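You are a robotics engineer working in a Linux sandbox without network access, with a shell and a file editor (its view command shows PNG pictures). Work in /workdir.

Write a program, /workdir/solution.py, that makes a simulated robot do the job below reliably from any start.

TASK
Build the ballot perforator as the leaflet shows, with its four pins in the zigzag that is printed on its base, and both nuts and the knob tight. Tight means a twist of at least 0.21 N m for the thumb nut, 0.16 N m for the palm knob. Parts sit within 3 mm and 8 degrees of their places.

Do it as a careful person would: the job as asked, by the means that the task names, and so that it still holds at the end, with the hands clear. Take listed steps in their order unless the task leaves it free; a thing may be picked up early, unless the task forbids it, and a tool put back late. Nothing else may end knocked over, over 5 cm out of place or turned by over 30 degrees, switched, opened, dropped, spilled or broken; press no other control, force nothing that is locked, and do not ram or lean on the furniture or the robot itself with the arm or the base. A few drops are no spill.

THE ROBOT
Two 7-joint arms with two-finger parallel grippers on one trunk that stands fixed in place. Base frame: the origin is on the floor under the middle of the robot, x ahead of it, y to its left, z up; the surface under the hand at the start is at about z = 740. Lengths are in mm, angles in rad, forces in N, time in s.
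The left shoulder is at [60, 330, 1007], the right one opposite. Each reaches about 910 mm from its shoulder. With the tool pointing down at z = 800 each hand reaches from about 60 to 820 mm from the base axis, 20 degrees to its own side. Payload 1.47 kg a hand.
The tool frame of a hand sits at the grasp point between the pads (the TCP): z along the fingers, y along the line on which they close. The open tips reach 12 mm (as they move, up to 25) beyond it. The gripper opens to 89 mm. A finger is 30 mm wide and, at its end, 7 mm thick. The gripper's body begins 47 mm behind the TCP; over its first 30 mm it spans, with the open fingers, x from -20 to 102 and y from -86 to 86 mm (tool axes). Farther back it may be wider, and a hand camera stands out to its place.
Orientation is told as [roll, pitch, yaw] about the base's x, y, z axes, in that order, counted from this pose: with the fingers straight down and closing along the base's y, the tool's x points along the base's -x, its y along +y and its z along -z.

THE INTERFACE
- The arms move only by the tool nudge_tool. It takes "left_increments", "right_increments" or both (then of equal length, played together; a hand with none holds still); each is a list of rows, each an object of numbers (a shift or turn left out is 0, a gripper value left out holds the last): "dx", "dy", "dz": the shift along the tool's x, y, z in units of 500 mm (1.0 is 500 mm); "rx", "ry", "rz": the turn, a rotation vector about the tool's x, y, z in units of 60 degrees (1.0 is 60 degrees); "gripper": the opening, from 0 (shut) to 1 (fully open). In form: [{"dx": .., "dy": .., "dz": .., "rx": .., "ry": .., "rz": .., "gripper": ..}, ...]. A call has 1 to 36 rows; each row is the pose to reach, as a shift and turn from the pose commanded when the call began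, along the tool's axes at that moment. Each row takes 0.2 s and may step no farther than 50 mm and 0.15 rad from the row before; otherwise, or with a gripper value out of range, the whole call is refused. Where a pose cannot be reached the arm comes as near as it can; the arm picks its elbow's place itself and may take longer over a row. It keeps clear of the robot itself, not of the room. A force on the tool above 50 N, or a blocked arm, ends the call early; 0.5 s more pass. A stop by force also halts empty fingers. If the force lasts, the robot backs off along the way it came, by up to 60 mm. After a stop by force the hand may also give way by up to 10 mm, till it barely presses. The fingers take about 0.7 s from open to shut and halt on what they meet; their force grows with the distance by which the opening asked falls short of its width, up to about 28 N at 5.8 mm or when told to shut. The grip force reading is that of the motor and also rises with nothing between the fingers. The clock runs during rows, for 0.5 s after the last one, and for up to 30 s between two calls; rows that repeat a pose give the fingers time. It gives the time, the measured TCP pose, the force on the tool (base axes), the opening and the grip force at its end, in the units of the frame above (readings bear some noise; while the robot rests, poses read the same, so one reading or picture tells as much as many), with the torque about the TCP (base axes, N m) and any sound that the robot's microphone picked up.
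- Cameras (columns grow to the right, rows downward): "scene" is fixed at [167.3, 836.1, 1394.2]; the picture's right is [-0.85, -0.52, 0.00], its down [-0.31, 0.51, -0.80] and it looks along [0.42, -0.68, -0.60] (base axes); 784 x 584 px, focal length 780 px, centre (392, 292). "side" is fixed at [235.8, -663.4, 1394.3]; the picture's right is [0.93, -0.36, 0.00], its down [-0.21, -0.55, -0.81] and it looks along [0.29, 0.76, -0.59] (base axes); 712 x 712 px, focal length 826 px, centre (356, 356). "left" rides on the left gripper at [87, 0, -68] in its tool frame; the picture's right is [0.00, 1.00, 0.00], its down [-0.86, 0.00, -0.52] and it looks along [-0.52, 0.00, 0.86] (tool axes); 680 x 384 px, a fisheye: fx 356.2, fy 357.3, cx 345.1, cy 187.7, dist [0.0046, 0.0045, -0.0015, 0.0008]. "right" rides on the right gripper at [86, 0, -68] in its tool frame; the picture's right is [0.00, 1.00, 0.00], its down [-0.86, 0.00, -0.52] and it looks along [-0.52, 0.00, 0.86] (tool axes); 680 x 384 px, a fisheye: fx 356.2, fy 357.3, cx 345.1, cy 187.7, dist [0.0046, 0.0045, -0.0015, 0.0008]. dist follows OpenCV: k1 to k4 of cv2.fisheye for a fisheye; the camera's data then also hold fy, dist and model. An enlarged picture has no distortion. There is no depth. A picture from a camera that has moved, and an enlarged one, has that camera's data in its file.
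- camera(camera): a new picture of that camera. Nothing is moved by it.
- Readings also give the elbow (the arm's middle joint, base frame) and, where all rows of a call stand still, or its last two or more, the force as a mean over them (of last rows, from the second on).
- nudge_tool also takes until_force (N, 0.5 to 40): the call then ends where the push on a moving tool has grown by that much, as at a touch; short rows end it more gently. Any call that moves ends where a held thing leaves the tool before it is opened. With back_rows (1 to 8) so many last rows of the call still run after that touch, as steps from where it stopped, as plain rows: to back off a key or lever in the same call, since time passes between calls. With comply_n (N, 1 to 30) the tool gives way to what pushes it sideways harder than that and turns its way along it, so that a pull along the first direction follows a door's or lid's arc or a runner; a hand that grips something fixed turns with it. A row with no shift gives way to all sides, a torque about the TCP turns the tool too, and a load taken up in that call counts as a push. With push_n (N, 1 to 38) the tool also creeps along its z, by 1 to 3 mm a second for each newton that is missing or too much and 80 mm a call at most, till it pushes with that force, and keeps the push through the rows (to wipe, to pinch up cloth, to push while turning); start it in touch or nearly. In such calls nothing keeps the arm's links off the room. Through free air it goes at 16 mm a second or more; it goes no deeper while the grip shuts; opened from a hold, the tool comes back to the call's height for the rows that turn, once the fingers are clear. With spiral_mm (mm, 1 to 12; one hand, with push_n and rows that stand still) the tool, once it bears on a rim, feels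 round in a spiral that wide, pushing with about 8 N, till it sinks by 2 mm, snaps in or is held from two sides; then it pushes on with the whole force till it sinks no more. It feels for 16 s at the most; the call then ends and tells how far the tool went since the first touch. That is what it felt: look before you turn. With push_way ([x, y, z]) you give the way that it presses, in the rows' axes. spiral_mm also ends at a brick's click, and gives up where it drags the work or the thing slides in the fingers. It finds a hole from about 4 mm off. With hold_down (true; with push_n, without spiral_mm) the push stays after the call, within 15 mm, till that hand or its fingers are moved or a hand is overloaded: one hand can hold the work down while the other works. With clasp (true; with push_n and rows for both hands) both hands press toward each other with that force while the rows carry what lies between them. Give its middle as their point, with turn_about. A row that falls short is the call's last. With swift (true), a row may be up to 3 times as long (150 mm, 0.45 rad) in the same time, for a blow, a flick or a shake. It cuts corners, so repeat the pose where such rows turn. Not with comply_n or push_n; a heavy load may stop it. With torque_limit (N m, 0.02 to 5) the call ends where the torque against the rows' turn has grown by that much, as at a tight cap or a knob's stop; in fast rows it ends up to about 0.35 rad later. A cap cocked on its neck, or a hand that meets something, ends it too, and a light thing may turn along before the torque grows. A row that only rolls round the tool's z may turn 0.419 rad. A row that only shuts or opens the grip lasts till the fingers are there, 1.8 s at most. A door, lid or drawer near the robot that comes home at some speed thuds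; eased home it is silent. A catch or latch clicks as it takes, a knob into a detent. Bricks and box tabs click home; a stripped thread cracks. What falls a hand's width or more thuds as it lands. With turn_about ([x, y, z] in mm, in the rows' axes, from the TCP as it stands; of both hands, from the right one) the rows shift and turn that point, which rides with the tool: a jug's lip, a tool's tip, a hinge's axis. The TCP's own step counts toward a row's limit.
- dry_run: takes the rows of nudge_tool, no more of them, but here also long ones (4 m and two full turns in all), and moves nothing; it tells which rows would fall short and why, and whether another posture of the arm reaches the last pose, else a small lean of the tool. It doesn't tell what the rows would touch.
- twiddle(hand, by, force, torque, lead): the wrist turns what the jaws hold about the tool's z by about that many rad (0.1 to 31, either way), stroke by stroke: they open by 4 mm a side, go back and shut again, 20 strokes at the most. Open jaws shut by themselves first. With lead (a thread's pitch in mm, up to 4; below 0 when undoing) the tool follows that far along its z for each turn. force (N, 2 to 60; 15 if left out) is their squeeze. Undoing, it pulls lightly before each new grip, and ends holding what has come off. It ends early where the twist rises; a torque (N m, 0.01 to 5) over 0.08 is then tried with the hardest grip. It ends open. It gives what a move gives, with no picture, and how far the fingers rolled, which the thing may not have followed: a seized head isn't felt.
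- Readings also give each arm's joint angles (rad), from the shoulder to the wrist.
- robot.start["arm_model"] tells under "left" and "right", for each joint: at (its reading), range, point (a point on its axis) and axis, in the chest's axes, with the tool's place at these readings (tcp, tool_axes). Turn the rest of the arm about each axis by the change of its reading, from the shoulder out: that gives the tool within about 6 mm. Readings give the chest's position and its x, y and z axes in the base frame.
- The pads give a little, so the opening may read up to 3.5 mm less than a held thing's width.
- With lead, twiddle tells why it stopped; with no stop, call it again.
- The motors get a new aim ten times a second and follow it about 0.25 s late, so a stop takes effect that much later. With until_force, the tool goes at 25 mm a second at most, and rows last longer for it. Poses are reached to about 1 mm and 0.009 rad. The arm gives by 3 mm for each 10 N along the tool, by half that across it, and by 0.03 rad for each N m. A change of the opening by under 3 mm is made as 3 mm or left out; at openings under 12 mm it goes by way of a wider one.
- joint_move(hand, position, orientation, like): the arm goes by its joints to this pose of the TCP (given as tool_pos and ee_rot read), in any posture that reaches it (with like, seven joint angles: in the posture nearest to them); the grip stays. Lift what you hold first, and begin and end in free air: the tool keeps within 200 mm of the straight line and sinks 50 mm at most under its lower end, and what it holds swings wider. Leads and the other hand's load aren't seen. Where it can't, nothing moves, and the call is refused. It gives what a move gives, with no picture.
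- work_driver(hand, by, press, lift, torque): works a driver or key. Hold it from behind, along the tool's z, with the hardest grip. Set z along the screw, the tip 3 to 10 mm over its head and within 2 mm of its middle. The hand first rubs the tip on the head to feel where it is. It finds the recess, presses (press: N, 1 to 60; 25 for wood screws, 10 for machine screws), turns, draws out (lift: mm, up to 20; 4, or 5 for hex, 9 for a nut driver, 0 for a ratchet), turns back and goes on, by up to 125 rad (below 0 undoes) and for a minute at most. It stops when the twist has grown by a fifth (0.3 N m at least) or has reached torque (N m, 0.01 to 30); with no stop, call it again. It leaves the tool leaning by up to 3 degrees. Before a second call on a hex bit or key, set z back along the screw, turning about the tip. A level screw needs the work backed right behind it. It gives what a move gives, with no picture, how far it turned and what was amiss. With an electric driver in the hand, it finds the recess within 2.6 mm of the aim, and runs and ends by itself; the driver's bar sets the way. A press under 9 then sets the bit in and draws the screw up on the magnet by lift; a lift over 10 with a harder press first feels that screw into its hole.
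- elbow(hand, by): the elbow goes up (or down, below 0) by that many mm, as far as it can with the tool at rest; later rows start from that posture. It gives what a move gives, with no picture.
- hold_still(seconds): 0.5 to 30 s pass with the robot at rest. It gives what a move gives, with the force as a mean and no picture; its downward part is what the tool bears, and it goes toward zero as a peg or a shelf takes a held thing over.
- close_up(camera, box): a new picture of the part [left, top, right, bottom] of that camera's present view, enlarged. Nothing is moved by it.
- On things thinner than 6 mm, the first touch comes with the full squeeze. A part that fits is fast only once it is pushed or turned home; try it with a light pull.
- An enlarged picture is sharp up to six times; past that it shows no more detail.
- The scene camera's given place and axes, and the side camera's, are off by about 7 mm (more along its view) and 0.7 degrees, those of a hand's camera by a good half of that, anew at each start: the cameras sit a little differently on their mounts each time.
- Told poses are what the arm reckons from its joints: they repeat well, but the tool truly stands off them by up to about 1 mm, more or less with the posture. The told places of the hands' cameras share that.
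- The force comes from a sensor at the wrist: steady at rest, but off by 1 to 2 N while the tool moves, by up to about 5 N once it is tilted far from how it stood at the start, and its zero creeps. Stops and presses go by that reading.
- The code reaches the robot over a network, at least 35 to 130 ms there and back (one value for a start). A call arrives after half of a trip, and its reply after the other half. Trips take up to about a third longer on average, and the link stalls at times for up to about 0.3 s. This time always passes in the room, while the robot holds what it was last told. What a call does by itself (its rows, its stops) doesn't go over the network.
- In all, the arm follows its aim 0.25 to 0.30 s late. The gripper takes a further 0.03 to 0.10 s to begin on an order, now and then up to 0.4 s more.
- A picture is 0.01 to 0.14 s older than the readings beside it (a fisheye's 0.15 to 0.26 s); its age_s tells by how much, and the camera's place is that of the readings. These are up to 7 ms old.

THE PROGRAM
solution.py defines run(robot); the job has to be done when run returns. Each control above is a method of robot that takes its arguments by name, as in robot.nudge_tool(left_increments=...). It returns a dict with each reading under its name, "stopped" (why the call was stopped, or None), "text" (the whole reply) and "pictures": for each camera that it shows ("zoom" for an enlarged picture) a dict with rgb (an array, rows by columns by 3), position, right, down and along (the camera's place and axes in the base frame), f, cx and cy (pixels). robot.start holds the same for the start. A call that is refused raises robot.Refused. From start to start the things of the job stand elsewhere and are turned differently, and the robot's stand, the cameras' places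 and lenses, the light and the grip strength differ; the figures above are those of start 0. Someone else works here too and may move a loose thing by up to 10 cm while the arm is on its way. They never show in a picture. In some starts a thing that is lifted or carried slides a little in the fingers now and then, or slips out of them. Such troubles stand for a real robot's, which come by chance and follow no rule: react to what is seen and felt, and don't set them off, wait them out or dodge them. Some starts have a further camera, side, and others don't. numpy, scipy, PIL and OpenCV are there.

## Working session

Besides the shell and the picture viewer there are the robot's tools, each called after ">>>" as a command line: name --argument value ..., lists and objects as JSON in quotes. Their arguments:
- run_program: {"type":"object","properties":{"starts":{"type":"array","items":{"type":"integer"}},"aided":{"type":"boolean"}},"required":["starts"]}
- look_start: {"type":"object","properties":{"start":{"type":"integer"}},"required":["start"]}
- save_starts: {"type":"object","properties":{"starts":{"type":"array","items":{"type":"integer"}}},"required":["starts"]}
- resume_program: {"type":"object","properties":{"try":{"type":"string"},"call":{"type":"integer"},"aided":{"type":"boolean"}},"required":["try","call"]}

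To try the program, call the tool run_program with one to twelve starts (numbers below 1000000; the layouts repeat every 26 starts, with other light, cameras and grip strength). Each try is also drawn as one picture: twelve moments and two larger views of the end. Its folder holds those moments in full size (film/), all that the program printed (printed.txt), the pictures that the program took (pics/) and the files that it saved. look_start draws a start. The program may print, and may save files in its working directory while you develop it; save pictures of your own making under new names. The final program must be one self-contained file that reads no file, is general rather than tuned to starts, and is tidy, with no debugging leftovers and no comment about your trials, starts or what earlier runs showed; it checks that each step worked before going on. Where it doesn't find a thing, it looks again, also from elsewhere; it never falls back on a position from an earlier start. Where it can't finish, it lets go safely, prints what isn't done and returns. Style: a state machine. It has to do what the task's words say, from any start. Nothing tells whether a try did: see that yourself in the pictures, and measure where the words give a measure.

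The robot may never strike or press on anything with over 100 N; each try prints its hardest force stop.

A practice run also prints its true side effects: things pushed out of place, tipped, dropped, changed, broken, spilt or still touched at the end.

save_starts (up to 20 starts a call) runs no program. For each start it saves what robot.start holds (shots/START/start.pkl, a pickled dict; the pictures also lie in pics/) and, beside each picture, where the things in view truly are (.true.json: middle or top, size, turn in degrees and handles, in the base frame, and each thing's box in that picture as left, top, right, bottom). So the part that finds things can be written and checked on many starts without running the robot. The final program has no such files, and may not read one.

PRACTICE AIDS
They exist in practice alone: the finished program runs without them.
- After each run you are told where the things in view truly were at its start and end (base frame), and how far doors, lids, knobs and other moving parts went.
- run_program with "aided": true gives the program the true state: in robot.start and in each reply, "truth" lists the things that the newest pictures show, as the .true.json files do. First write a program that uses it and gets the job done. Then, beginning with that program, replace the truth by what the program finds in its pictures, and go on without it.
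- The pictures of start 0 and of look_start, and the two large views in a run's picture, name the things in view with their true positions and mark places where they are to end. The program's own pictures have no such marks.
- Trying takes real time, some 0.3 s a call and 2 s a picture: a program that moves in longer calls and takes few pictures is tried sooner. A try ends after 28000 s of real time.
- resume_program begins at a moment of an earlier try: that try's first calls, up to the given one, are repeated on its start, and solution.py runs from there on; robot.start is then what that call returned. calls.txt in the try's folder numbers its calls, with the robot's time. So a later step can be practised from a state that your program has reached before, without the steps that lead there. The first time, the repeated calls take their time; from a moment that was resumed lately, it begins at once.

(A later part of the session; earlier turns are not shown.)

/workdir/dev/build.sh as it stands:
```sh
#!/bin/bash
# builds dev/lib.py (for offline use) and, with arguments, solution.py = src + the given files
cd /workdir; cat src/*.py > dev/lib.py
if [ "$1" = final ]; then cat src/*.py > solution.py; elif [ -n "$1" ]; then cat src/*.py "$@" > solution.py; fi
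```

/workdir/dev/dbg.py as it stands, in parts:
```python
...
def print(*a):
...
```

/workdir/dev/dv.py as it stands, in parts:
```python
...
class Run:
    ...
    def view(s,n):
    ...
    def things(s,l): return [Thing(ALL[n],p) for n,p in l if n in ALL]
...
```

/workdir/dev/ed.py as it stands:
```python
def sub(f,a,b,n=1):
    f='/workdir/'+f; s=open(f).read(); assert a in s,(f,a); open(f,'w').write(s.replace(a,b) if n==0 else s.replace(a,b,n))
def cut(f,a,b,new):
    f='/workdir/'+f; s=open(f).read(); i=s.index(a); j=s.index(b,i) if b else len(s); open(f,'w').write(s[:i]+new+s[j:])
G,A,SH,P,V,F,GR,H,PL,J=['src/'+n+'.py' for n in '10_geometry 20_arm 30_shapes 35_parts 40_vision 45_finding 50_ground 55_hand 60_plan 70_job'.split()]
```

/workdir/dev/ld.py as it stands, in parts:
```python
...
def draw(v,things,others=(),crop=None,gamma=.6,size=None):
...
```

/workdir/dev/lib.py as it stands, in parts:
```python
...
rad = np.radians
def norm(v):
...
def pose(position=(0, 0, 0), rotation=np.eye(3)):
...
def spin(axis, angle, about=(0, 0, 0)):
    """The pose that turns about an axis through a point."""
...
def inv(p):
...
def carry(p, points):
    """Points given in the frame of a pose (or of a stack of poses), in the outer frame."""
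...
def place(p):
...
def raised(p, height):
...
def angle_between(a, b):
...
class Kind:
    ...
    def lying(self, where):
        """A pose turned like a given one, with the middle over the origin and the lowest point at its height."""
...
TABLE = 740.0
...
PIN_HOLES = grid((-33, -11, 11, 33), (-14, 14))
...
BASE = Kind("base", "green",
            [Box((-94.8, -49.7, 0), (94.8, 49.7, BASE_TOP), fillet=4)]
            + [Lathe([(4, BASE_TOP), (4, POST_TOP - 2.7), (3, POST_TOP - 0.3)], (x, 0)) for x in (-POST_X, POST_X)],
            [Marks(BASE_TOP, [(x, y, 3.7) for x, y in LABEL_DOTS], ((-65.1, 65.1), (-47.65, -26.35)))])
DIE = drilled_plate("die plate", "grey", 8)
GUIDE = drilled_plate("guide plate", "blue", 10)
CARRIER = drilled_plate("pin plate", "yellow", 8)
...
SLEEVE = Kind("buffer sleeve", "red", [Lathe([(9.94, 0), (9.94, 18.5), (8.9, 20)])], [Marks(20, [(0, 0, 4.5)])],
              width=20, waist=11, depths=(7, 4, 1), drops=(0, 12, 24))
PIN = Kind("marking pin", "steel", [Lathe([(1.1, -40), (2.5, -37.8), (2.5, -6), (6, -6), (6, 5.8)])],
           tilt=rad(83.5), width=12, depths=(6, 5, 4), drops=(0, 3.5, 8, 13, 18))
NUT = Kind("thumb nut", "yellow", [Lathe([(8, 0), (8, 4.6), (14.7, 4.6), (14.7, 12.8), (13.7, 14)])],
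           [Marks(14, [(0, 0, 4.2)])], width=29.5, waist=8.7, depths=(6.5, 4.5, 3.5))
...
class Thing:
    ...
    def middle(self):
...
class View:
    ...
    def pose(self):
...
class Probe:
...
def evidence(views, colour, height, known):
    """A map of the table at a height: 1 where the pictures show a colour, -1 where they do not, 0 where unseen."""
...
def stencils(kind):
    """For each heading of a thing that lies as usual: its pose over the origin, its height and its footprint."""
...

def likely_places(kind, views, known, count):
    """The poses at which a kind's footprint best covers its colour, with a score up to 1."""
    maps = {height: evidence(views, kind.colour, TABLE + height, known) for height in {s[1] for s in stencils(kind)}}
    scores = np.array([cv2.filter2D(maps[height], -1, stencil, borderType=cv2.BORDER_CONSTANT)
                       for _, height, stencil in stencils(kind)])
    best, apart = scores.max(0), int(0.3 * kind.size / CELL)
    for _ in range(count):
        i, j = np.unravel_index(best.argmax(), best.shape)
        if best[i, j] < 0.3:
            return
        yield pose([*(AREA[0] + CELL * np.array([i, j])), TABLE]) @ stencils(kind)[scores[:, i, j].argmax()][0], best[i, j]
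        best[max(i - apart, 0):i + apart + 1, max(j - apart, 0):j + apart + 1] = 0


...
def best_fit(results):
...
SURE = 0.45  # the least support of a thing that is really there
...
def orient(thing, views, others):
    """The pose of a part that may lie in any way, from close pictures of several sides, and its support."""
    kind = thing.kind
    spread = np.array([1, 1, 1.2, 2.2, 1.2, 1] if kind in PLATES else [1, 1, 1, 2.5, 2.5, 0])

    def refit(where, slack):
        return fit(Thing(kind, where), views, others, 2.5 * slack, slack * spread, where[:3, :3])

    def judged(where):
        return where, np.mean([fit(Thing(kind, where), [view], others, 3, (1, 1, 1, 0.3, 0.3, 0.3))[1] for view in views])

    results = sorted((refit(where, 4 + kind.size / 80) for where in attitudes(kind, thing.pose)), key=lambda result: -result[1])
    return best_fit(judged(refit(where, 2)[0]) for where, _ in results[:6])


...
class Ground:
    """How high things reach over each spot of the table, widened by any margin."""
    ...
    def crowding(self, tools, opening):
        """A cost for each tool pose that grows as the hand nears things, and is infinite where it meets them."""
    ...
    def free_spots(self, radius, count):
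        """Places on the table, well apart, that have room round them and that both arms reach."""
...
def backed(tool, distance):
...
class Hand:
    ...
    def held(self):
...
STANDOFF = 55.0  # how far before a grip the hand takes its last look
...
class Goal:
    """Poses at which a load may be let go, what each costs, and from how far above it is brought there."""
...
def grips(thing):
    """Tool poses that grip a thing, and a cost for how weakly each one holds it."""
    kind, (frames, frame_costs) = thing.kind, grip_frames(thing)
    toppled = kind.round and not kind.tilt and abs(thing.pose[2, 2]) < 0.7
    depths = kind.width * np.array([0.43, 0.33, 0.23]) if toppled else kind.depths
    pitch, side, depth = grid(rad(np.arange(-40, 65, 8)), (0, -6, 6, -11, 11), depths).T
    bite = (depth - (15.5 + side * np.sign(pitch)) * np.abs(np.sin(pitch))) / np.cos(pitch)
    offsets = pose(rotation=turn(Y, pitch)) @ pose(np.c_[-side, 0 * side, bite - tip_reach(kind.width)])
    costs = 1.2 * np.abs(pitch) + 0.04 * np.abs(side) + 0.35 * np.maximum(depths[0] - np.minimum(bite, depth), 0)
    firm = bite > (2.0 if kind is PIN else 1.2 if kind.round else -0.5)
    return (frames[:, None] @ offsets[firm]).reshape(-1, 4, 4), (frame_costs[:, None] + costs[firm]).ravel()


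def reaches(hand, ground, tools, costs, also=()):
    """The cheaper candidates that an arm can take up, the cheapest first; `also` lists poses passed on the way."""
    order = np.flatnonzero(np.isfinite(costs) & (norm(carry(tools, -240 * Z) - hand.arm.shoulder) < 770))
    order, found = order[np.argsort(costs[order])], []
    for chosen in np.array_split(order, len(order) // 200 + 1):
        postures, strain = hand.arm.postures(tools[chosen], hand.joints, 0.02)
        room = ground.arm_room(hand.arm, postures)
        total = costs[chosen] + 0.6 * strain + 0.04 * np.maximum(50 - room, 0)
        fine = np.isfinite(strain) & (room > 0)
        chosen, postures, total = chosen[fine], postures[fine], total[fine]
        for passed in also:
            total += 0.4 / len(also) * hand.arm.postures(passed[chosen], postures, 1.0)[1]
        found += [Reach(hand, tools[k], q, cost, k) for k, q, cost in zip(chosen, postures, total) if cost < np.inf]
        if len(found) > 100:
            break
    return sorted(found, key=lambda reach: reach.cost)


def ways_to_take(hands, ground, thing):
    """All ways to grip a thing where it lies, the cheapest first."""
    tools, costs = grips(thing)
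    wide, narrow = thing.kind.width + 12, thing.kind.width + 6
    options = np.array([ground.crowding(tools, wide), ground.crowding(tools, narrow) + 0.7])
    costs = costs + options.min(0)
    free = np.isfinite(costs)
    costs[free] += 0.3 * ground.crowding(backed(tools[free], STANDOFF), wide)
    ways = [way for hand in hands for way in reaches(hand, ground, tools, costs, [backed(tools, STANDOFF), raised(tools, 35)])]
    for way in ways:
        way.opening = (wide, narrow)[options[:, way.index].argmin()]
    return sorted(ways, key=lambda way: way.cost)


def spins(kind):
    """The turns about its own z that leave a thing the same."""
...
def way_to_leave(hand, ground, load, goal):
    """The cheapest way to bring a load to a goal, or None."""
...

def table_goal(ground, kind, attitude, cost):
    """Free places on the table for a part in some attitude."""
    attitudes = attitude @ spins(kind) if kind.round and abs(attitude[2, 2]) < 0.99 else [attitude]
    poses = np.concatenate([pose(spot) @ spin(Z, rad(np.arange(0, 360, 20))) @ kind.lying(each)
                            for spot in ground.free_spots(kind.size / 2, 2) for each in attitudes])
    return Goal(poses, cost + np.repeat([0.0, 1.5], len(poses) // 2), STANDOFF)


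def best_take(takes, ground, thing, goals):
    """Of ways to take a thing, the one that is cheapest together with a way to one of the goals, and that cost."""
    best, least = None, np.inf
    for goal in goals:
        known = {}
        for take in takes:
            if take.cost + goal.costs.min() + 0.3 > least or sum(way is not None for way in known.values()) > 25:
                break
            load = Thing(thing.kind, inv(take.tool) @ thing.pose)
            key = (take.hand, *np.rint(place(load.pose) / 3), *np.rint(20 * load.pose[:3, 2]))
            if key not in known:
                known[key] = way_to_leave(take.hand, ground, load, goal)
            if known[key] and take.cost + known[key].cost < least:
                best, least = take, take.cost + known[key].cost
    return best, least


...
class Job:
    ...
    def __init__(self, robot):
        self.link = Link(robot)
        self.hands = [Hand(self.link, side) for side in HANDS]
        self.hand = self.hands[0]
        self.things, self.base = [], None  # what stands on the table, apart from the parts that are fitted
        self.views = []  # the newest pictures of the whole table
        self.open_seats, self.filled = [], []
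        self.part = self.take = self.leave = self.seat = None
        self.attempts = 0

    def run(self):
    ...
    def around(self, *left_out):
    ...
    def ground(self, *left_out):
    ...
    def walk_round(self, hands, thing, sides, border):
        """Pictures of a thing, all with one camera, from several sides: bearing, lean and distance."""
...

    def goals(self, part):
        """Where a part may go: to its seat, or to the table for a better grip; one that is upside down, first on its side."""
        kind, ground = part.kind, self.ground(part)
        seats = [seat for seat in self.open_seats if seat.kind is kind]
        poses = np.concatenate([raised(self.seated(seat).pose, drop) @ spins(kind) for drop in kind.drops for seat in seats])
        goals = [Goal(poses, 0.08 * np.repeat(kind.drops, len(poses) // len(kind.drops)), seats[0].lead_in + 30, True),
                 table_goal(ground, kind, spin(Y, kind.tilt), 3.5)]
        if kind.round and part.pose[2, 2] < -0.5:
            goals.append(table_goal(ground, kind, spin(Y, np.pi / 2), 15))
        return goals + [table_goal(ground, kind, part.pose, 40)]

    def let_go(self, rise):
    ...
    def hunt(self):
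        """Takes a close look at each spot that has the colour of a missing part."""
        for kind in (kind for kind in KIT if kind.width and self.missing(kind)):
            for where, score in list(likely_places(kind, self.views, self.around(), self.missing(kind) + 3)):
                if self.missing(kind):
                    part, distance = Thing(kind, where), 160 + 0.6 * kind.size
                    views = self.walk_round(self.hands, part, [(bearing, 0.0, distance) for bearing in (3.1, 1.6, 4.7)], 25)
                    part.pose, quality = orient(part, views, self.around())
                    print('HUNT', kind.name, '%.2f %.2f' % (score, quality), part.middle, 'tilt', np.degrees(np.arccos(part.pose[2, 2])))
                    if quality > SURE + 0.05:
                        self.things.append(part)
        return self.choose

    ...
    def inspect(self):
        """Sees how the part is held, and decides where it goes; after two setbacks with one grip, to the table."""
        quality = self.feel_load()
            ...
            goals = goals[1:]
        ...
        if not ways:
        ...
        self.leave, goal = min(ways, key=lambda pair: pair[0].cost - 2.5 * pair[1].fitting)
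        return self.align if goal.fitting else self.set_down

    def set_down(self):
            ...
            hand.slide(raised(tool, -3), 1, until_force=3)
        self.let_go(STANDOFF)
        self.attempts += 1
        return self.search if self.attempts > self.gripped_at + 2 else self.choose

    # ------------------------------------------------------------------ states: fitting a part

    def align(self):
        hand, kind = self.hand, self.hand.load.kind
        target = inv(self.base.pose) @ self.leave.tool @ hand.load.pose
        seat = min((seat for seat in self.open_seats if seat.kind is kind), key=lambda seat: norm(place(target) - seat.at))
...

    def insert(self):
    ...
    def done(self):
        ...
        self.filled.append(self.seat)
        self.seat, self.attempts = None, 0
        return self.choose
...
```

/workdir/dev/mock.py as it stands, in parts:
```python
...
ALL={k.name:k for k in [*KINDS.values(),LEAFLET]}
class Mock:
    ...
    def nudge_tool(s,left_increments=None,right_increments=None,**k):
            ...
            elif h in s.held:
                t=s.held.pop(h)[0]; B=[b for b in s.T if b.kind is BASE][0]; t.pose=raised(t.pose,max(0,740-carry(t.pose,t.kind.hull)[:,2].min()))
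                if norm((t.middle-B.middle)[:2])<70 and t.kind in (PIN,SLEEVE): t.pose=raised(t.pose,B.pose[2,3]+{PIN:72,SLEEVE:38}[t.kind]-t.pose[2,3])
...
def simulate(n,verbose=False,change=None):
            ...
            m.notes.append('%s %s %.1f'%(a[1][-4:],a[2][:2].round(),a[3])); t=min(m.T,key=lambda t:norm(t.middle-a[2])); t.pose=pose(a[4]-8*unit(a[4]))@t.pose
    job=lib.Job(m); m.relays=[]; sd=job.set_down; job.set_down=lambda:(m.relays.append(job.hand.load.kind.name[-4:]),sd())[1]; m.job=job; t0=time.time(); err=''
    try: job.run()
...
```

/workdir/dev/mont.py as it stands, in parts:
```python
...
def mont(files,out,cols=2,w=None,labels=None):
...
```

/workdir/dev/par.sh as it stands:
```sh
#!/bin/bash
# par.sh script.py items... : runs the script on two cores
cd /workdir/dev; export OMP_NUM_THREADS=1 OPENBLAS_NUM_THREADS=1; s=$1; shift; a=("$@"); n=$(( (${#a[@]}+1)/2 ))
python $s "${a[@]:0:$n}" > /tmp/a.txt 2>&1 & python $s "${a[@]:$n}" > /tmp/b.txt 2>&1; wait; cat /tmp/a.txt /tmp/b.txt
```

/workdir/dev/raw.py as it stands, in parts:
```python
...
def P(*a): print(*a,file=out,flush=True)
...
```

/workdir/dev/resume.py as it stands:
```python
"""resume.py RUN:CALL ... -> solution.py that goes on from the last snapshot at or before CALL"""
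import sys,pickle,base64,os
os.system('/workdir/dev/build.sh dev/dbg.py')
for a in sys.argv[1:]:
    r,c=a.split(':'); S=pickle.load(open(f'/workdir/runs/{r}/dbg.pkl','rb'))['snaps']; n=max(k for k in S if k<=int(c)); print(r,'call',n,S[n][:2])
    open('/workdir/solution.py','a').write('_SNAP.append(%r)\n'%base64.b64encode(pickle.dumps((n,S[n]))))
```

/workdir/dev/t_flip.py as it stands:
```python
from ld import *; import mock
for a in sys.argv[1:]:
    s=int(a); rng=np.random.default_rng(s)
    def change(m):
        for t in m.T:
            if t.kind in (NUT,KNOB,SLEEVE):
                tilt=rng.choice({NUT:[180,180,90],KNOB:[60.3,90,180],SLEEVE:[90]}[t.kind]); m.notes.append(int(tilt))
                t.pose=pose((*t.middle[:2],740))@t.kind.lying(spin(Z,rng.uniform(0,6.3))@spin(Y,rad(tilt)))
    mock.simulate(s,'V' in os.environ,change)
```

```bash
cd /workdir/dev; python - <<'E'
from ed import *
sub(J,'''        return self.align if goal.fitting''','''        self.target = goal.poses[self.leave.index]
        return self.align if goal.fitting''')
sub(J,'''        self.let_go(STANDOFF)
''','''        self.let_go(STANDOFF)
        self.part.pose = self.target
''')
sub(J,"inv(self.base.pose) @ self.leave.tool @ hand.load.pose","inv(self.base.pose) @ self.target")
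sub('dev/mock.py',"m.relays.append(job.hand.load.kind.name[-4:])","m.relays.append('%s%d>%d'%(job.hand.load.kind.name[-3:],np.degrees(np.arccos(job.hand.held.pose[2,2].clip(-1,1))),np.degrees(np.arccos(job.target[2,2].clip(-1,1)))))")
E
./build.sh;  timeout 520 ./par.sh t_flip.py 0 2 3 5
```

```text
/workdir/dev/lib.py:912: UserWarning: Gimbal lock detected. Setting third angle to zero since it is not possible to uniquely determine all angles.
  reply = getattr(self.robot, name)(**arguments)
0 filled 10 calls 507 91s relays ['nut180>180', 'nut180>180', 'nut180>180', 'nut180>180', 'nut180>180', 'nut180>180', 'nut180>180', 'nut179>179', 'nut180>180', 'nut179>179', 'nut180>180', 'nut180>180', 'nut179>179'] strokes 0 [180, 180, 180, 90, 90]  
2 filled 8 calls 451 83s relays ['pin82>83', 'pin83>83', 'pin83>83', 'pin83>83', 'pin83>83', 'pin83>83', 'pin83>83', 'pin83>83', 'pin83>83', 'pin83>83', 'pin83>83', 'pin83>83', 'pin83>83'] strokes 0 [180, 180, 180, 90, 90]  
3 filled 8 calls 503 82s relays ['pin83>83', 'pin83>83', 'pin83>83', 'pin83>83', 'pin83>83', 'pin83>83', 'pin83>83', 'pin83>83', 'pin83>83', 'pin83>83', 'pin83>83', 'pin83>83'] strokes 0 [180, 180, 90, 90, 90]  
5 filled 11 calls 604 86s relays ['pin82>83', 'nut89>0', 'nut180>180', 'nut180>180', 'nut180>180', 'nut180>180', 'nut180>180', 'nut180>180', 'nut180>180', 'nut180>180', 'nut180>180', 'nut180>180', 'nut180>180', 'nut180>180', 'nut180>180'] strokes 240 [180, 90, 180, 90, 90]  
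```

```bash
cd /workdir/dev; cat > /tmp/a.py <<'E'
import sys; sys.path.insert(0,'/workdir/dev')
from ld import *; import mock
m=mock.Mock(2); hands=list(m.H.values()); g=Ground([])
t=Thing(NUT,pose((470,60,740))@NUT.lying(spin(Y,np.pi))); W=ways_to_take(hands,g,t); print(len(W),sorted({round(np.degrees(np.arcsin(w.tool[2,0]))) for w in W}))
for s in (2,3,5):
    m=mock.Mock(s); hands=list(m.H.values()); T=[t for t in m.T if t.kind not in (DIE,GUIDE,CARRIER,SLEEVE,PIN)]; B=[t for t in T if t.kind is BASE][0]; T.append(Thing(CARRIER,raised(B.pose,58))); g=Ground(T)
    t=Thing(PIN,pose((470,60,740))@PIN.lying(spin(Y,PIN.tilt))); tools,c=grips(t); ok=np.isfinite(Ground([]).crowding(tools,24))
    for p in (0,16,32,48):
        k=[i for i in np.argsort(c) if ok[i] and abs(np.degrees(np.arcsin(tools[i,2,0]))-p)<1 and (inv(tools[i])@t.pose)[0,2]>0][0]; load=Thing(PIN,inv(tools[k])@t.pose)
        R=[]
        for x,y in PIN_HOLES:
            goal=Goal(np.concatenate([B.pose@pose((x,y,72+d))@spins(PIN) for d in PIN.drops]),.08*np.repeat(PIN.drops,24),64,True)
            R.append('/'.join('%.1f'%w.cost if (w:=way_to_leave(h,g,load,goal)) else '-' for h in hands))
        print(s,p,'%.1f'%c[k],place(load.pose),*R)
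E
python /tmp/a.py
```

```text
336 [0]
2 0 0.0 [ 0.    0.   18.56] 3.3/2.0 3.0/4.7 2.9/2.0 3.2/2.2 2.1/2.0 4.4/2.2 5.9/1.9 2.8/3.0
2 16 1.1 [-11.     0.    19.61] -/- -/- -/- -/- -/- -/- -/- -/-
2 32 1.7 [-11.     0.    20.29] -/- -/- -/- -/- -/- -/- -/- -/-
2 48 2.2 [-11.     0.    20.59] -/- -/- -/- -/- -/- -/- -/- -/-
3 0 0.0 [ 0.    0.   18.56] 2.5/2.0 8.2/4.8 2.9/2.2 3.2/2.1 2.1/2.0 3.8/2.2 4.0/2.0 2.9/3.1
3 16 1.1 [-11.     0.    19.61] -/- -/- -/- -/- -/- -/- -/- -/-
3 32 1.7 [-11.     0.    20.29] -/- -/- -/- -/- -/- -/- -/- -/-
3 48 2.2 [-11.     0.    20.59] -/- -/- -/- -/- -/- -/- -/- -/-
5 0 0.0 [ 0.    0.   18.56] 1.6/6.0 1.4/1.9 1.6/2.1 1.4/1.8 1.6/2.1 1.4/1.9 1.6/2.9 1.4/1.9
5 16 1.1 [-11.     0.    19.61] -/- -/- -/- -/- -/- -/- -/- -/-
5 32 1.7 [-11.     0.    20.29] -/- -/- -/- -/- -/- -/- -/- -/-
5 48 2.2 [-11.     0.    20.59] -/- -/- -/- -/- -/- -/- -/- -/-
```

```bash
cd /workdir/dev; python - <<'E'
from ed import *
sub(PL,"len(order) // 200 + 1","len(order) // 60 + 1")
sub(PL,"if len(found) > 100:","if len(found) > 30:")
sub(PL,'''"""Tool poses that grip a thing, and a cost for how weakly each one holds it."""''','''"""Tool poses that grip a thing, a cost for how weakly each one holds it, and how far each one leans."""''')
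sub(PL,'''    return (frames[:, None] @ offsets[firm]).reshape(-1, 4, 4), (frame_costs[:, None] + costs[firm]).ravel()''',
'''    return ((frames[:, None] @ offsets[firm]).reshape(-1, 4, 4), (frame_costs[:, None] + costs[firm]).ravel(),
            np.tile(pitch[firm], len(frames)))''')
sub(PL,"    tools, costs = grips(thing)","    tools, costs, leans = grips(thing)")
sub(PL,'''    ways = [way for hand in hands for way in reaches(hand, ground, tools, costs, [backed(tools, STANDOFF), raised(tools, 35)])]
''','''    passed = [backed(tools, STANDOFF), raised(tools, 35)]
    ways = [way for hand in hands for lean in np.unique(leans)
            for way in reaches(hand, ground, tools, np.where(leans == lean, costs, np.inf), passed)]
''')
sub(PL,'"""All ways to grip','"""Ways to grip')
sub(PL,"known.values()) > 25","known.values()) > 40")
sub(J,"spin(Y, kind.tilt), 3.5)]","spin(Y, kind.tilt), detour)]")
sub(J,"np.pi / 2), 15))","np.pi / 2), detour + 12))")
sub(J,"part.pose, 40)]","part.pose, detour + 35)]")
sub(J,"kind, ground = part.kind, self.ground(part)\n        seats","kind, ground, detour = part.kind, self.ground(part), 4.0 + 6 * self.detours\n        seats")
sub(J,"        self.attempts = 0\n","        self.attempts = self.detours = 0\n")
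sub(J,"self.seat, self.attempts = None, 0","self.seat, self.attempts, self.detours = None, 0, 0")
sub(J,'''        self.part.pose = self.target
''','''        self.part.pose = self.target
        self.detours += 1
''')
E
./build.sh;  timeout 570 ./par.sh t_flip.py 2 3  2>&1 | grep -v -e Gimbal -e "reply ="
```

```text
2 filled 10 calls 523 124s relays ['pin82>83', 'nut180>180', 'nut180>180', 'nut180>180', 'nut180>180', 'nut180>180', 'nut180>180', 'nut180>180', 'nut180>180', 'nut180>180', 'nut180>180', 'nut180>180', 'nut180>180', 'nut180>180'] strokes 0 [180, 180, 180, 90, 90]  
3 filled 10 calls 586 130s relays ['pin83>83', 'nut180>180', 'nut179>179', 'nut179>179', 'nut179>179', 'nut179>179', 'nut179>179', 'nut179>179', 'nut180>180', 'nut180>180', 'nut180>180', 'nut180>180', 'nut180>180', 'nut180>180'] strokes 0 [180, 180, 90, 90, 90]  
```

```bash
cd /workdir/dev; cat > /tmp/a.py <<'E'
import sys; sys.path.insert(0,'/workdir/dev')
from ld import *; import mock
m=mock.Mock(2); hands=list(m.H.values()); g=Ground([])
for tilt in (180,90):
  t=Thing(NUT,pose((470,60,740))@NUT.lying(spin(Y,rad(tilt)))); W=ways_to_take(hands,g,t); P=lambda w:round(np.degrees(np.arcsin(w.tool[2,0])))
  goal=table_goal(g,NUT,spin(Y,rad(tilt-90)),0)
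  for p in sorted(set(map(P,W))):
    if abs(p)<30: continue
    L=[(w.cost,l.cost) for w in W if P(w)==p for l in [way_to_leave(w.hand,g,Thing(NUT,inv(w.tool)@t.pose),goal)] if l]; print(tilt,p,sum(P(w)==p for w in W),len(L),np.array(L[:1]))
E
python /tmp/a.py
```

```text
180 -40 41 0 []
180 -32 88 0 []
180 32 88 0 []
180 40 41 0 []
180 48 36 0 []
180 56 33 0 []
90 -40 39 0 []
90 -38 7 0 []
90 -32 71 0 []
90 -31 14 0 []
90 31 14 0 []
90 32 71 0 []
90 38 7 0 []
90 40 39 0 []
90 46 5 0 []
90 47 15 0 []
90 48 17 0 []
90 53 4 0 []
90 55 12 0 []
90 56 10 0 []
90 60 4 0 []
90 63 12 0 []
90 64 10 0 []
```

```bash
cd /workdir/dev; python - <<'E'
from ed import *
sub(PL,"(0, -6, 6, -11, 11), depths","(0, -6, 6, -11.5, 11.5), depths")
cut(PL,'def table_goal','def best_take','''def table_goal(ground, kind, attitude, cost):
    """Free places on the table for a part in some attitude; where the fingers stand out under it, a little higher."""
    attitudes = attitude @ spins(kind) if kind.round and abs(attitude[2, 2]) < 0.99 else [attitude]
    poses = np.concatenate([pose(spot) @ spin(Z, rad(np.arange(0, 360, 20))) @ kind.lying(each)
                            for spot in ground.free_spots(kind.size / 2, 2) for each in attitudes])
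    drops, costs = (0, 3, 6, 10), cost + np.repeat([0.0, 1.5], len(poses) // 2)
    return Goal(np.concatenate([raised(poses, drop) for drop in drops]), np.concatenate([costs + 0.7 * drop for drop in drops]), STANDOFF)


''')
sub(J,'''            goals.append(table_goal(ground, kind, spin(Y, np.pi / 2), detour + 12))''','''            goals += [table_goal(ground, kind, spin(Y, rad(tilt)), detour + cost) for tilt, cost in ((72, 12), (84, 17))]''')
cut(J,'''        self.part.pose = self.target
''','''    # ------------------------------------------------------------------ states: fitting''','''        self.detours += 1
        self.attempts += 1
        kind = self.part.kind
        self.part.pose = pose((*carry(self.target, kind.middle)[:2], TABLE)) @ kind.lying(self.target)
        if self.target[2, 3] > self.part.pose[2, 3] + 1 or abs(self.target[2, 2] - np.cos(kind.tilt)) > 0.02:
            self.things.remove(self.part)
            self.examine(self.part)
        return self.choose

''')
cut(J,'''                    part, distance = Thing(kind, where), 160''','''        return self.choose''','''                    self.examine(Thing(kind, where))
''')
sub(J,"for where, score in list(likely","for where, _ in list(likely")
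sub(J,'''    def goals(''','''    def examine(self, part):
        """Looks closely at where a part may lie in any attitude, and takes note of it if it does."""
        sides = [(bearing, 0.0, 160 + 0.6 * part.kind.size) for bearing in (3.1, 1.6, 4.7)]
        part.pose, quality = orient(part, self.walk_round(self.hands, part, sides, 30), self.around())
        print('HUNT', part.kind.name, '%.2f' % quality, part.middle, 'tilt %.0f' % np.degrees(angle_between(part.pose[:3, 2], Z)))
        if quality > SURE + 0.05:
            self.things.append(part)

    def goals(''')
cut(F,'def likely_places','    scores = np.array','''def likely_places(kind, views, known, count, level=TABLE):
    """The poses on a level at which a kind's footprint best covers its colour, with a score up to 1."""
    maps = {height: evidence(views, kind.colour, level + height, known) for height in {s[1] for s in stencils(kind)}}
''')
sub(F,"np.array([i, j])), TABLE])","np.array([i, j])), level])")
sub(F,'''    results = sorted((refit(where, 4 + kind.size / 80) for where in attitudes(kind, thing.pose)), key=lambda result: -result[1])
''','''    spots = [(where, score - 0.004 * lift) for lift in (0, 6, 12, 20, 30)
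             for where, score in likely_places(kind, views, others, 2, TABLE + lift)
             if norm(Thing(kind, where).middle - thing.middle) < 45]
    start, _ = best_fit([(thing.pose, 0), *spots])
    results = sorted((refit(where, 4 + kind.size / 80) for where in attitudes(kind, start)), key=lambda result: -result[1])
''')
sub('dev/mock.py',"; t.pose=raised(t.pose,max(0,740-carry(t.pose,t.kind.hull)[:,2].min()))","""
                if norm((t.middle-B.middle)[:2])>70: t.pose=pose((*t.middle[:2],740))@t.kind.lying(np.eye(4) if t.kind is NUT and t.pose[2,2]>.25 else t.pose)""")
E
./build.sh;  timeout 570 ./par.sh t_flip.py 2 3  2>&1 | grep -v -e Gimbal -e "reply ="; cat > /tmp/a.py <<'E'
import sys; sys.path.insert(0,'/workdir/dev')
from dv import *; import time
r=Run('012_start0'); I=[]
for n in (523,620,556,654,309):
    f=[f for f in r.fits if f['n']==n][0]; k=ALL[f['kind']]; v=r.view(n); t0=time.time(); O=r.things(f['others']); p,q=orient(Thing(k,f['start']),[v],O); print(n,'%.2f %.2f %.1fs'%(f['q'],q,time.time()-t0),Thing(k,p).middle-Thing(k,f['pose']).middle,p[:3,2]); I.append(draw(v,[Thing(k,p)],O))
mont(I,'/workdir/v/a.png',5,300)
E
python /tmp/a.py
```

```text
2 filled 13 calls 554 115s relays ['pin82>83', 'nut180>72', 'nut180>72', 'nob180>72', 'nob72>0'] strokes 240 [180, 180, 180, 90, 90]  
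3 filled 13 calls 653 137s relays ['pin83>83', 'nut180>84', 'nut84>0', 'nut90>90', 'nut89>0', 'nob180>72', 'nob72>0'] strokes 90 [180, 180, 90, 90, 90]  
523 0.50 0.70 6.6s [1.38 2.75 6.6 ] [-0.3  -0.57 -0.77]
620 0.58 0.76 6.6s [-1.04  2.8  -2.25] [ 0.01 -0.03 -1.  ]
556 0.80 0.81 7.2s [-0.27  0.71 -1.5 ] [-0.01 -0.06  1.  ]
654 0.73 0.70 3.7s [-2.9  -3.44  1.73] [0.49 0.56 0.67]
309 0.59 0.61 4.8s [-0.23 -0.36  0.66] [-0.54 -0.84  0.12]
```

```bash
cd /workdir
dev/build.sh dev/dbg.py
```

```text
(no output)
```

>>> run_program --starts '[11,6,10]' --aided true

```text
start 11: the program ran to its end; ended at 618 s after 338 calls; force stops 0; side effects: none; picture: runs/015_start11/film.png
truly, at the start (base frame, mm): perforator base middle [495.0, 205.0, 792.0], turned -85.0 degrees; die plate middle [610.0, 568.0, 756.0], turned 46.0 degrees; guide plate middle [535.0, 408.0, 752.0], turned -14.0 degrees; pin plate middle [725.0, -214.0, 744.0], turned -16.0 degrees; press plate middle [461.0, 6.0, 750.0], turned -12.0 degrees; marking pin middle [653.0, 96.0, 745.0], turned 66.0 degrees; marking pin middle [603.0, 250.0, 745.0], turned -2.0 degrees; marking pin middle [591.0, 131.0, 745.0], turned 27.0 degrees; marking pin middle [755.0, 465.0, 745.0], turned 121.0 degrees; buffer sleeve middle [668.0, 212.0, 750.0], turned 62.0 degrees; buffer sleeve middle [749.0, 406.0, 750.0], turned 15.0 degrees; thumb nut middle [703.0, -13.0, 747.0], turned 59.0 degrees; thumb nut middle [811.0, -58.0, 747.0], turned -29.0 degrees; palm knob middle [779.0, 46.0, 756.0], turned -68.0 degrees; plate rest middle [592.0, 497.0, 746.0], turned -127.0 degrees; plate rest middle [588.0, -28.0, 746.0], turned -93.0 degrees
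truly, at the end (base frame, mm): perforator base middle [495.0, 205.0, 792.0], turned -85.0 degrees; die plate middle [496.0, 204.0, 764.0], turned 95.0 degrees; guide plate middle [495.0, 205.0, 773.0], turned -85.0 degrees; pin plate middle [496.0, 204.0, 802.0], turned 95.0 degrees; press plate middle [461.0, 6.0, 750.0], turned -12.0 degrees; marking pin middle [653.0, 96.0, 745.0], turned 66.0 degrees; marking pin middle [511.0, 195.0, 795.0], turned -60.0 degrees; marking pin middle [481.0, 214.0, 795.0], turned 86.0 degrees; marking pin middle [755.0, 465.0, 745.0], turned 121.0 degrees; buffer sleeve middle [501.0, 142.0, 788.0], turned 81.0 degrees; buffer sleeve middle [490.0, 266.0, 788.0], turned 5.0 degrees; thumb nut middle [703.0, -13.0, 747.0], turned 59.0 degrees; thumb nut middle [811.0, -58.0, 747.0], turned -29.0 degrees; palm knob middle [779.0, 46.0, 756.0], turned -68.0 degrees
filled 6 real 746 cpu 67 events 0

start 6: the program ran to its end; ended at 2002 s after 1357 calls; force stops 0; side effects: none; picture: runs/015_start6/film.png
truly, at the start (base frame, mm): perforator base middle [419.0, 132.0, 792.0], turned -15.0 degrees; die plate middle [476.0, 472.0, 751.0], turned -45.0 degrees; guide plate middle [668.0, 327.0, 754.0], turned -121.0 degrees; pin plate middle [422.0, -151.0, 744.0], turned -31.0 degrees; press plate middle [617.0, -87.0, 759.0], turned 100.0 degrees; marking pin middle [622.0, 83.0, 745.0], turned 172.0 degrees; marking pin middle [682.0, -227.0, 745.0], turned 116.0 degrees; marking pin middle [794.0, 470.0, 745.0], turned -123.0 degrees; marking pin middle [666.0, 140.0, 745.0], turned 7.0 degrees; buffer sleeve middle [569.0, 123.0, 750.0], turned 179.0 degrees; buffer sleeve middle [459.0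, 241.0, 750.0], turned -3.0 degrees; thumb nut middle [830.0, -224.0, 747.0], turned -94.0 degrees; thumb nut middle [582.0, 212.0, 747.0], turned -58.0 degrees; palm knob middle [706.0, -42.0, 756.0], turned 23.0 degrees; plate rest middle [560.0, -92.0, 746.0], turned -117.0 degrees; plate rest middle [595.0, 375.0, 746.0], turned -90.0 degrees
truly, at the end (base frame, mm): perforator base middle [419.0, 132.0, 792.0], turned -15.0 degrees; die plate middle [419.0, 132.0, 764.0], turned 165.0 degrees; guide plate middle [419.0, 131.0, 773.0], turned 165.0 degrees; pin plate middle [419.0, 132.0, 802.0], turned -15.0 degrees; press plate middle [420.0, 132.0, 830.0], turned 165.0 degrees; marking pin middle [405.0, 121.0, 795.0], turned 158.0 degrees; marking pin middle [391.0, 153.0, 795.0], turned -161.0 degrees; marking pin middle [433.0, 142.0, 795.0], turned -15.0 degrees; marking pin middle [448.0, 109.0, 795.0], turned 163.0 degrees; buffer sleeve middle [359.0, 147.0, 788.0], turned -151.0 degrees; buffer sleeve middle [479.0, 116.0, 788.0], turned -6.0 degrees; thumb nut middle [359.0, 147.0, 842.0], turned 85.0 degrees; thumb nut middle [479.0, 116.0, 834.0], turned -92.0 degrees; palm knob middle [421.0, 132.0, 851.0], turned 166.0 degrees
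filled 12 real 2683 cpu 165 events 14

start 10: the program ran to its end; ended at 1820 s after 931 calls; force stops 3, the hardest at 50 N; side effects: none; picture: runs/015_start10/film.png
truly, at the start (base frame, mm): perforator base middle [645.0, 190.0, 792.0], turned -90.0 degrees; die plate middle [597.0, 428.0, 747.0], turned 31.0 degrees; guide plate middle [827.0, 478.0, 745.0], turned 112.0 degrees; pin plate middle [541.0, 26.0, 752.0], turned 2.0 degrees; press plate middle [511.0, 187.0, 750.0], turned -135.0 degrees; marking pin middle [803.0, 332.0, 745.0], turned 116.0 degrees; marking pin middle [726.0, 274.0, 745.0], turned -117.0 degrees; marking pin middle [675.0, 53.0, 745.0], turned -54.0 degrees; marking pin middle [725.0, 114.0, 745.0], turned -150.0 degrees; buffer sleeve middle [750.0, 331.0, 750.0], turned -107.0 degrees; buffer sleeve middle [726.0, 225.0, 750.0], turned -48.0 degrees; thumb nut middle [769.0, -41.0, 747.0], turned -29.0 degrees; thumb nut middle [644.0, -204.0, 747.0], turned -119.0 degrees; palm knob middle [777.0, -181.0, 756.0], turned 76.0 degrees; plate rest middle [603.0, 462.0, 746.0], turned -58.0 degrees; plate rest middle [616.0, -60.0, 746.0], turned -94.0 degrees
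truly, at the end (base frame, mm): perforator base middle [644.0, 183.0, 792.0], turned -92.0 degrees; die plate middle [694.0, 316.0, 747.0], turned -6.0 degrees; guide plate middle [827.0, 478.0, 745.0], turned 112.0 degrees; pin plate middle [541.0, 26.0, 752.0], turned 2.0 degrees; press plate middle [511.0, 187.0, 750.0], turned -135.0 degrees; marking pin middle [809.0, 324.0, 745.0], turned 140.0 degrees; marking pin middle [722.0, 263.0, 745.0], turned 85.0 degrees; marking pin middle [675.0, 53.0, 745.0], turned -54.0 degrees; marking pin middle [725.0, 114.0, 745.0], turned -150.0 degrees; buffer sleeve middle [761.0, 260.0, 750.0], turned -141.0 degrees; buffer sleeve middle [726.0, 225.0, 750.0], turned -48.0 degrees; thumb nut middle [769.0, -41.0, 747.0], turned -29.0 degrees; thumb nut middle [644.0, -204.0, 747.0], turned -119.0 degrees; palm knob middle [777.0, -181.0, 756.0], turned 76.0 degrees
filled 0 real 1805 cpu 434 events 13
```

```bash
cd /workdir; ls; ls src dev; cat dev/lg.sh; ls -d */ | head -30; ls runs 2>/dev/null | tail -20
```

```text
dev
pics
runs
shots
solution.py
src
start0
v
dev:
build.sh
cal.pkl
cal6.pkl
dbg.py
dims.py
dv.py
e1.py
e2.py
e3.py
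e4.py
e5.py
ed.py
last_solution.py
ld.py
lg.sh
lib.py
m_base.py
m_base2.py
m_plate.py
m_small.py
mini.py
mini2.py
mock.py
mont.py
par.sh
raw.py
resume.py
t_cal.py
t_col.py
t_find.py
t_flip.py
t_pins.py
t_plan.py
things0.pkl
things1.pkl
things10.pkl
things11.pkl
things12.pkl
things13.pkl
things14.pkl
things15.pkl
things16.pkl
things17.pkl
things18.pkl
things19.pkl
things2.pkl
things20.pkl
things21.pkl
things22.pkl
things23.pkl
things24.pkl
things25.pkl
things3.pkl
things4.pkl
things5.pkl
things6.pkl
things7.pkl
things8.pkl
things9.pkl

src:
00_head.py
10_geometry.py
20_arm.py
30_shapes.py
35_parts.py
40_vision.py
45_finding.py
50_ground.py
55_hand.py
60_plan.py
70_job.py
#!/bin/bash
# lg.sh RUN FROM TO : log lines of calls FROM..TO
awk -v a=$2 -v b=$3 '{n=substr($1,2)+0; if(n>=a&&n<=b)print}' runs/$1/log.txt | sed -E 's/hardest press of base, trunk or arm so far: ([0-9]+) N stops so far: ([0-9]+)//; s/ +/ /g; s/.until_force.: /uf/' | cut -c1-${4:-230}
dev/
pics/
runs/
shots/
src/
start0/
v/
007_start3
007_start4
007_start5
007_start6
007_start7
007_start8
007_start9
008_start10
008_start11
009_start0
009_start11
010_start0
011_start0
012_start0
012_start11
013_start0
014_start0
015_start10
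015_start11
015_start6
```

```bash
cd /workdir; wc -l src/*.py
```

```text
   17 src/00_head.py
   85 src/10_geometry.py
   83 src/20_arm.py
  114 src/30_shapes.py
  106 src/35_parts.py
  208 src/40_vision.py
  205 src/45_finding.py
   79 src/50_ground.py
  230 src/55_hand.py
  200 src/60_plan.py
  456 src/70_job.py
 1783 total
```

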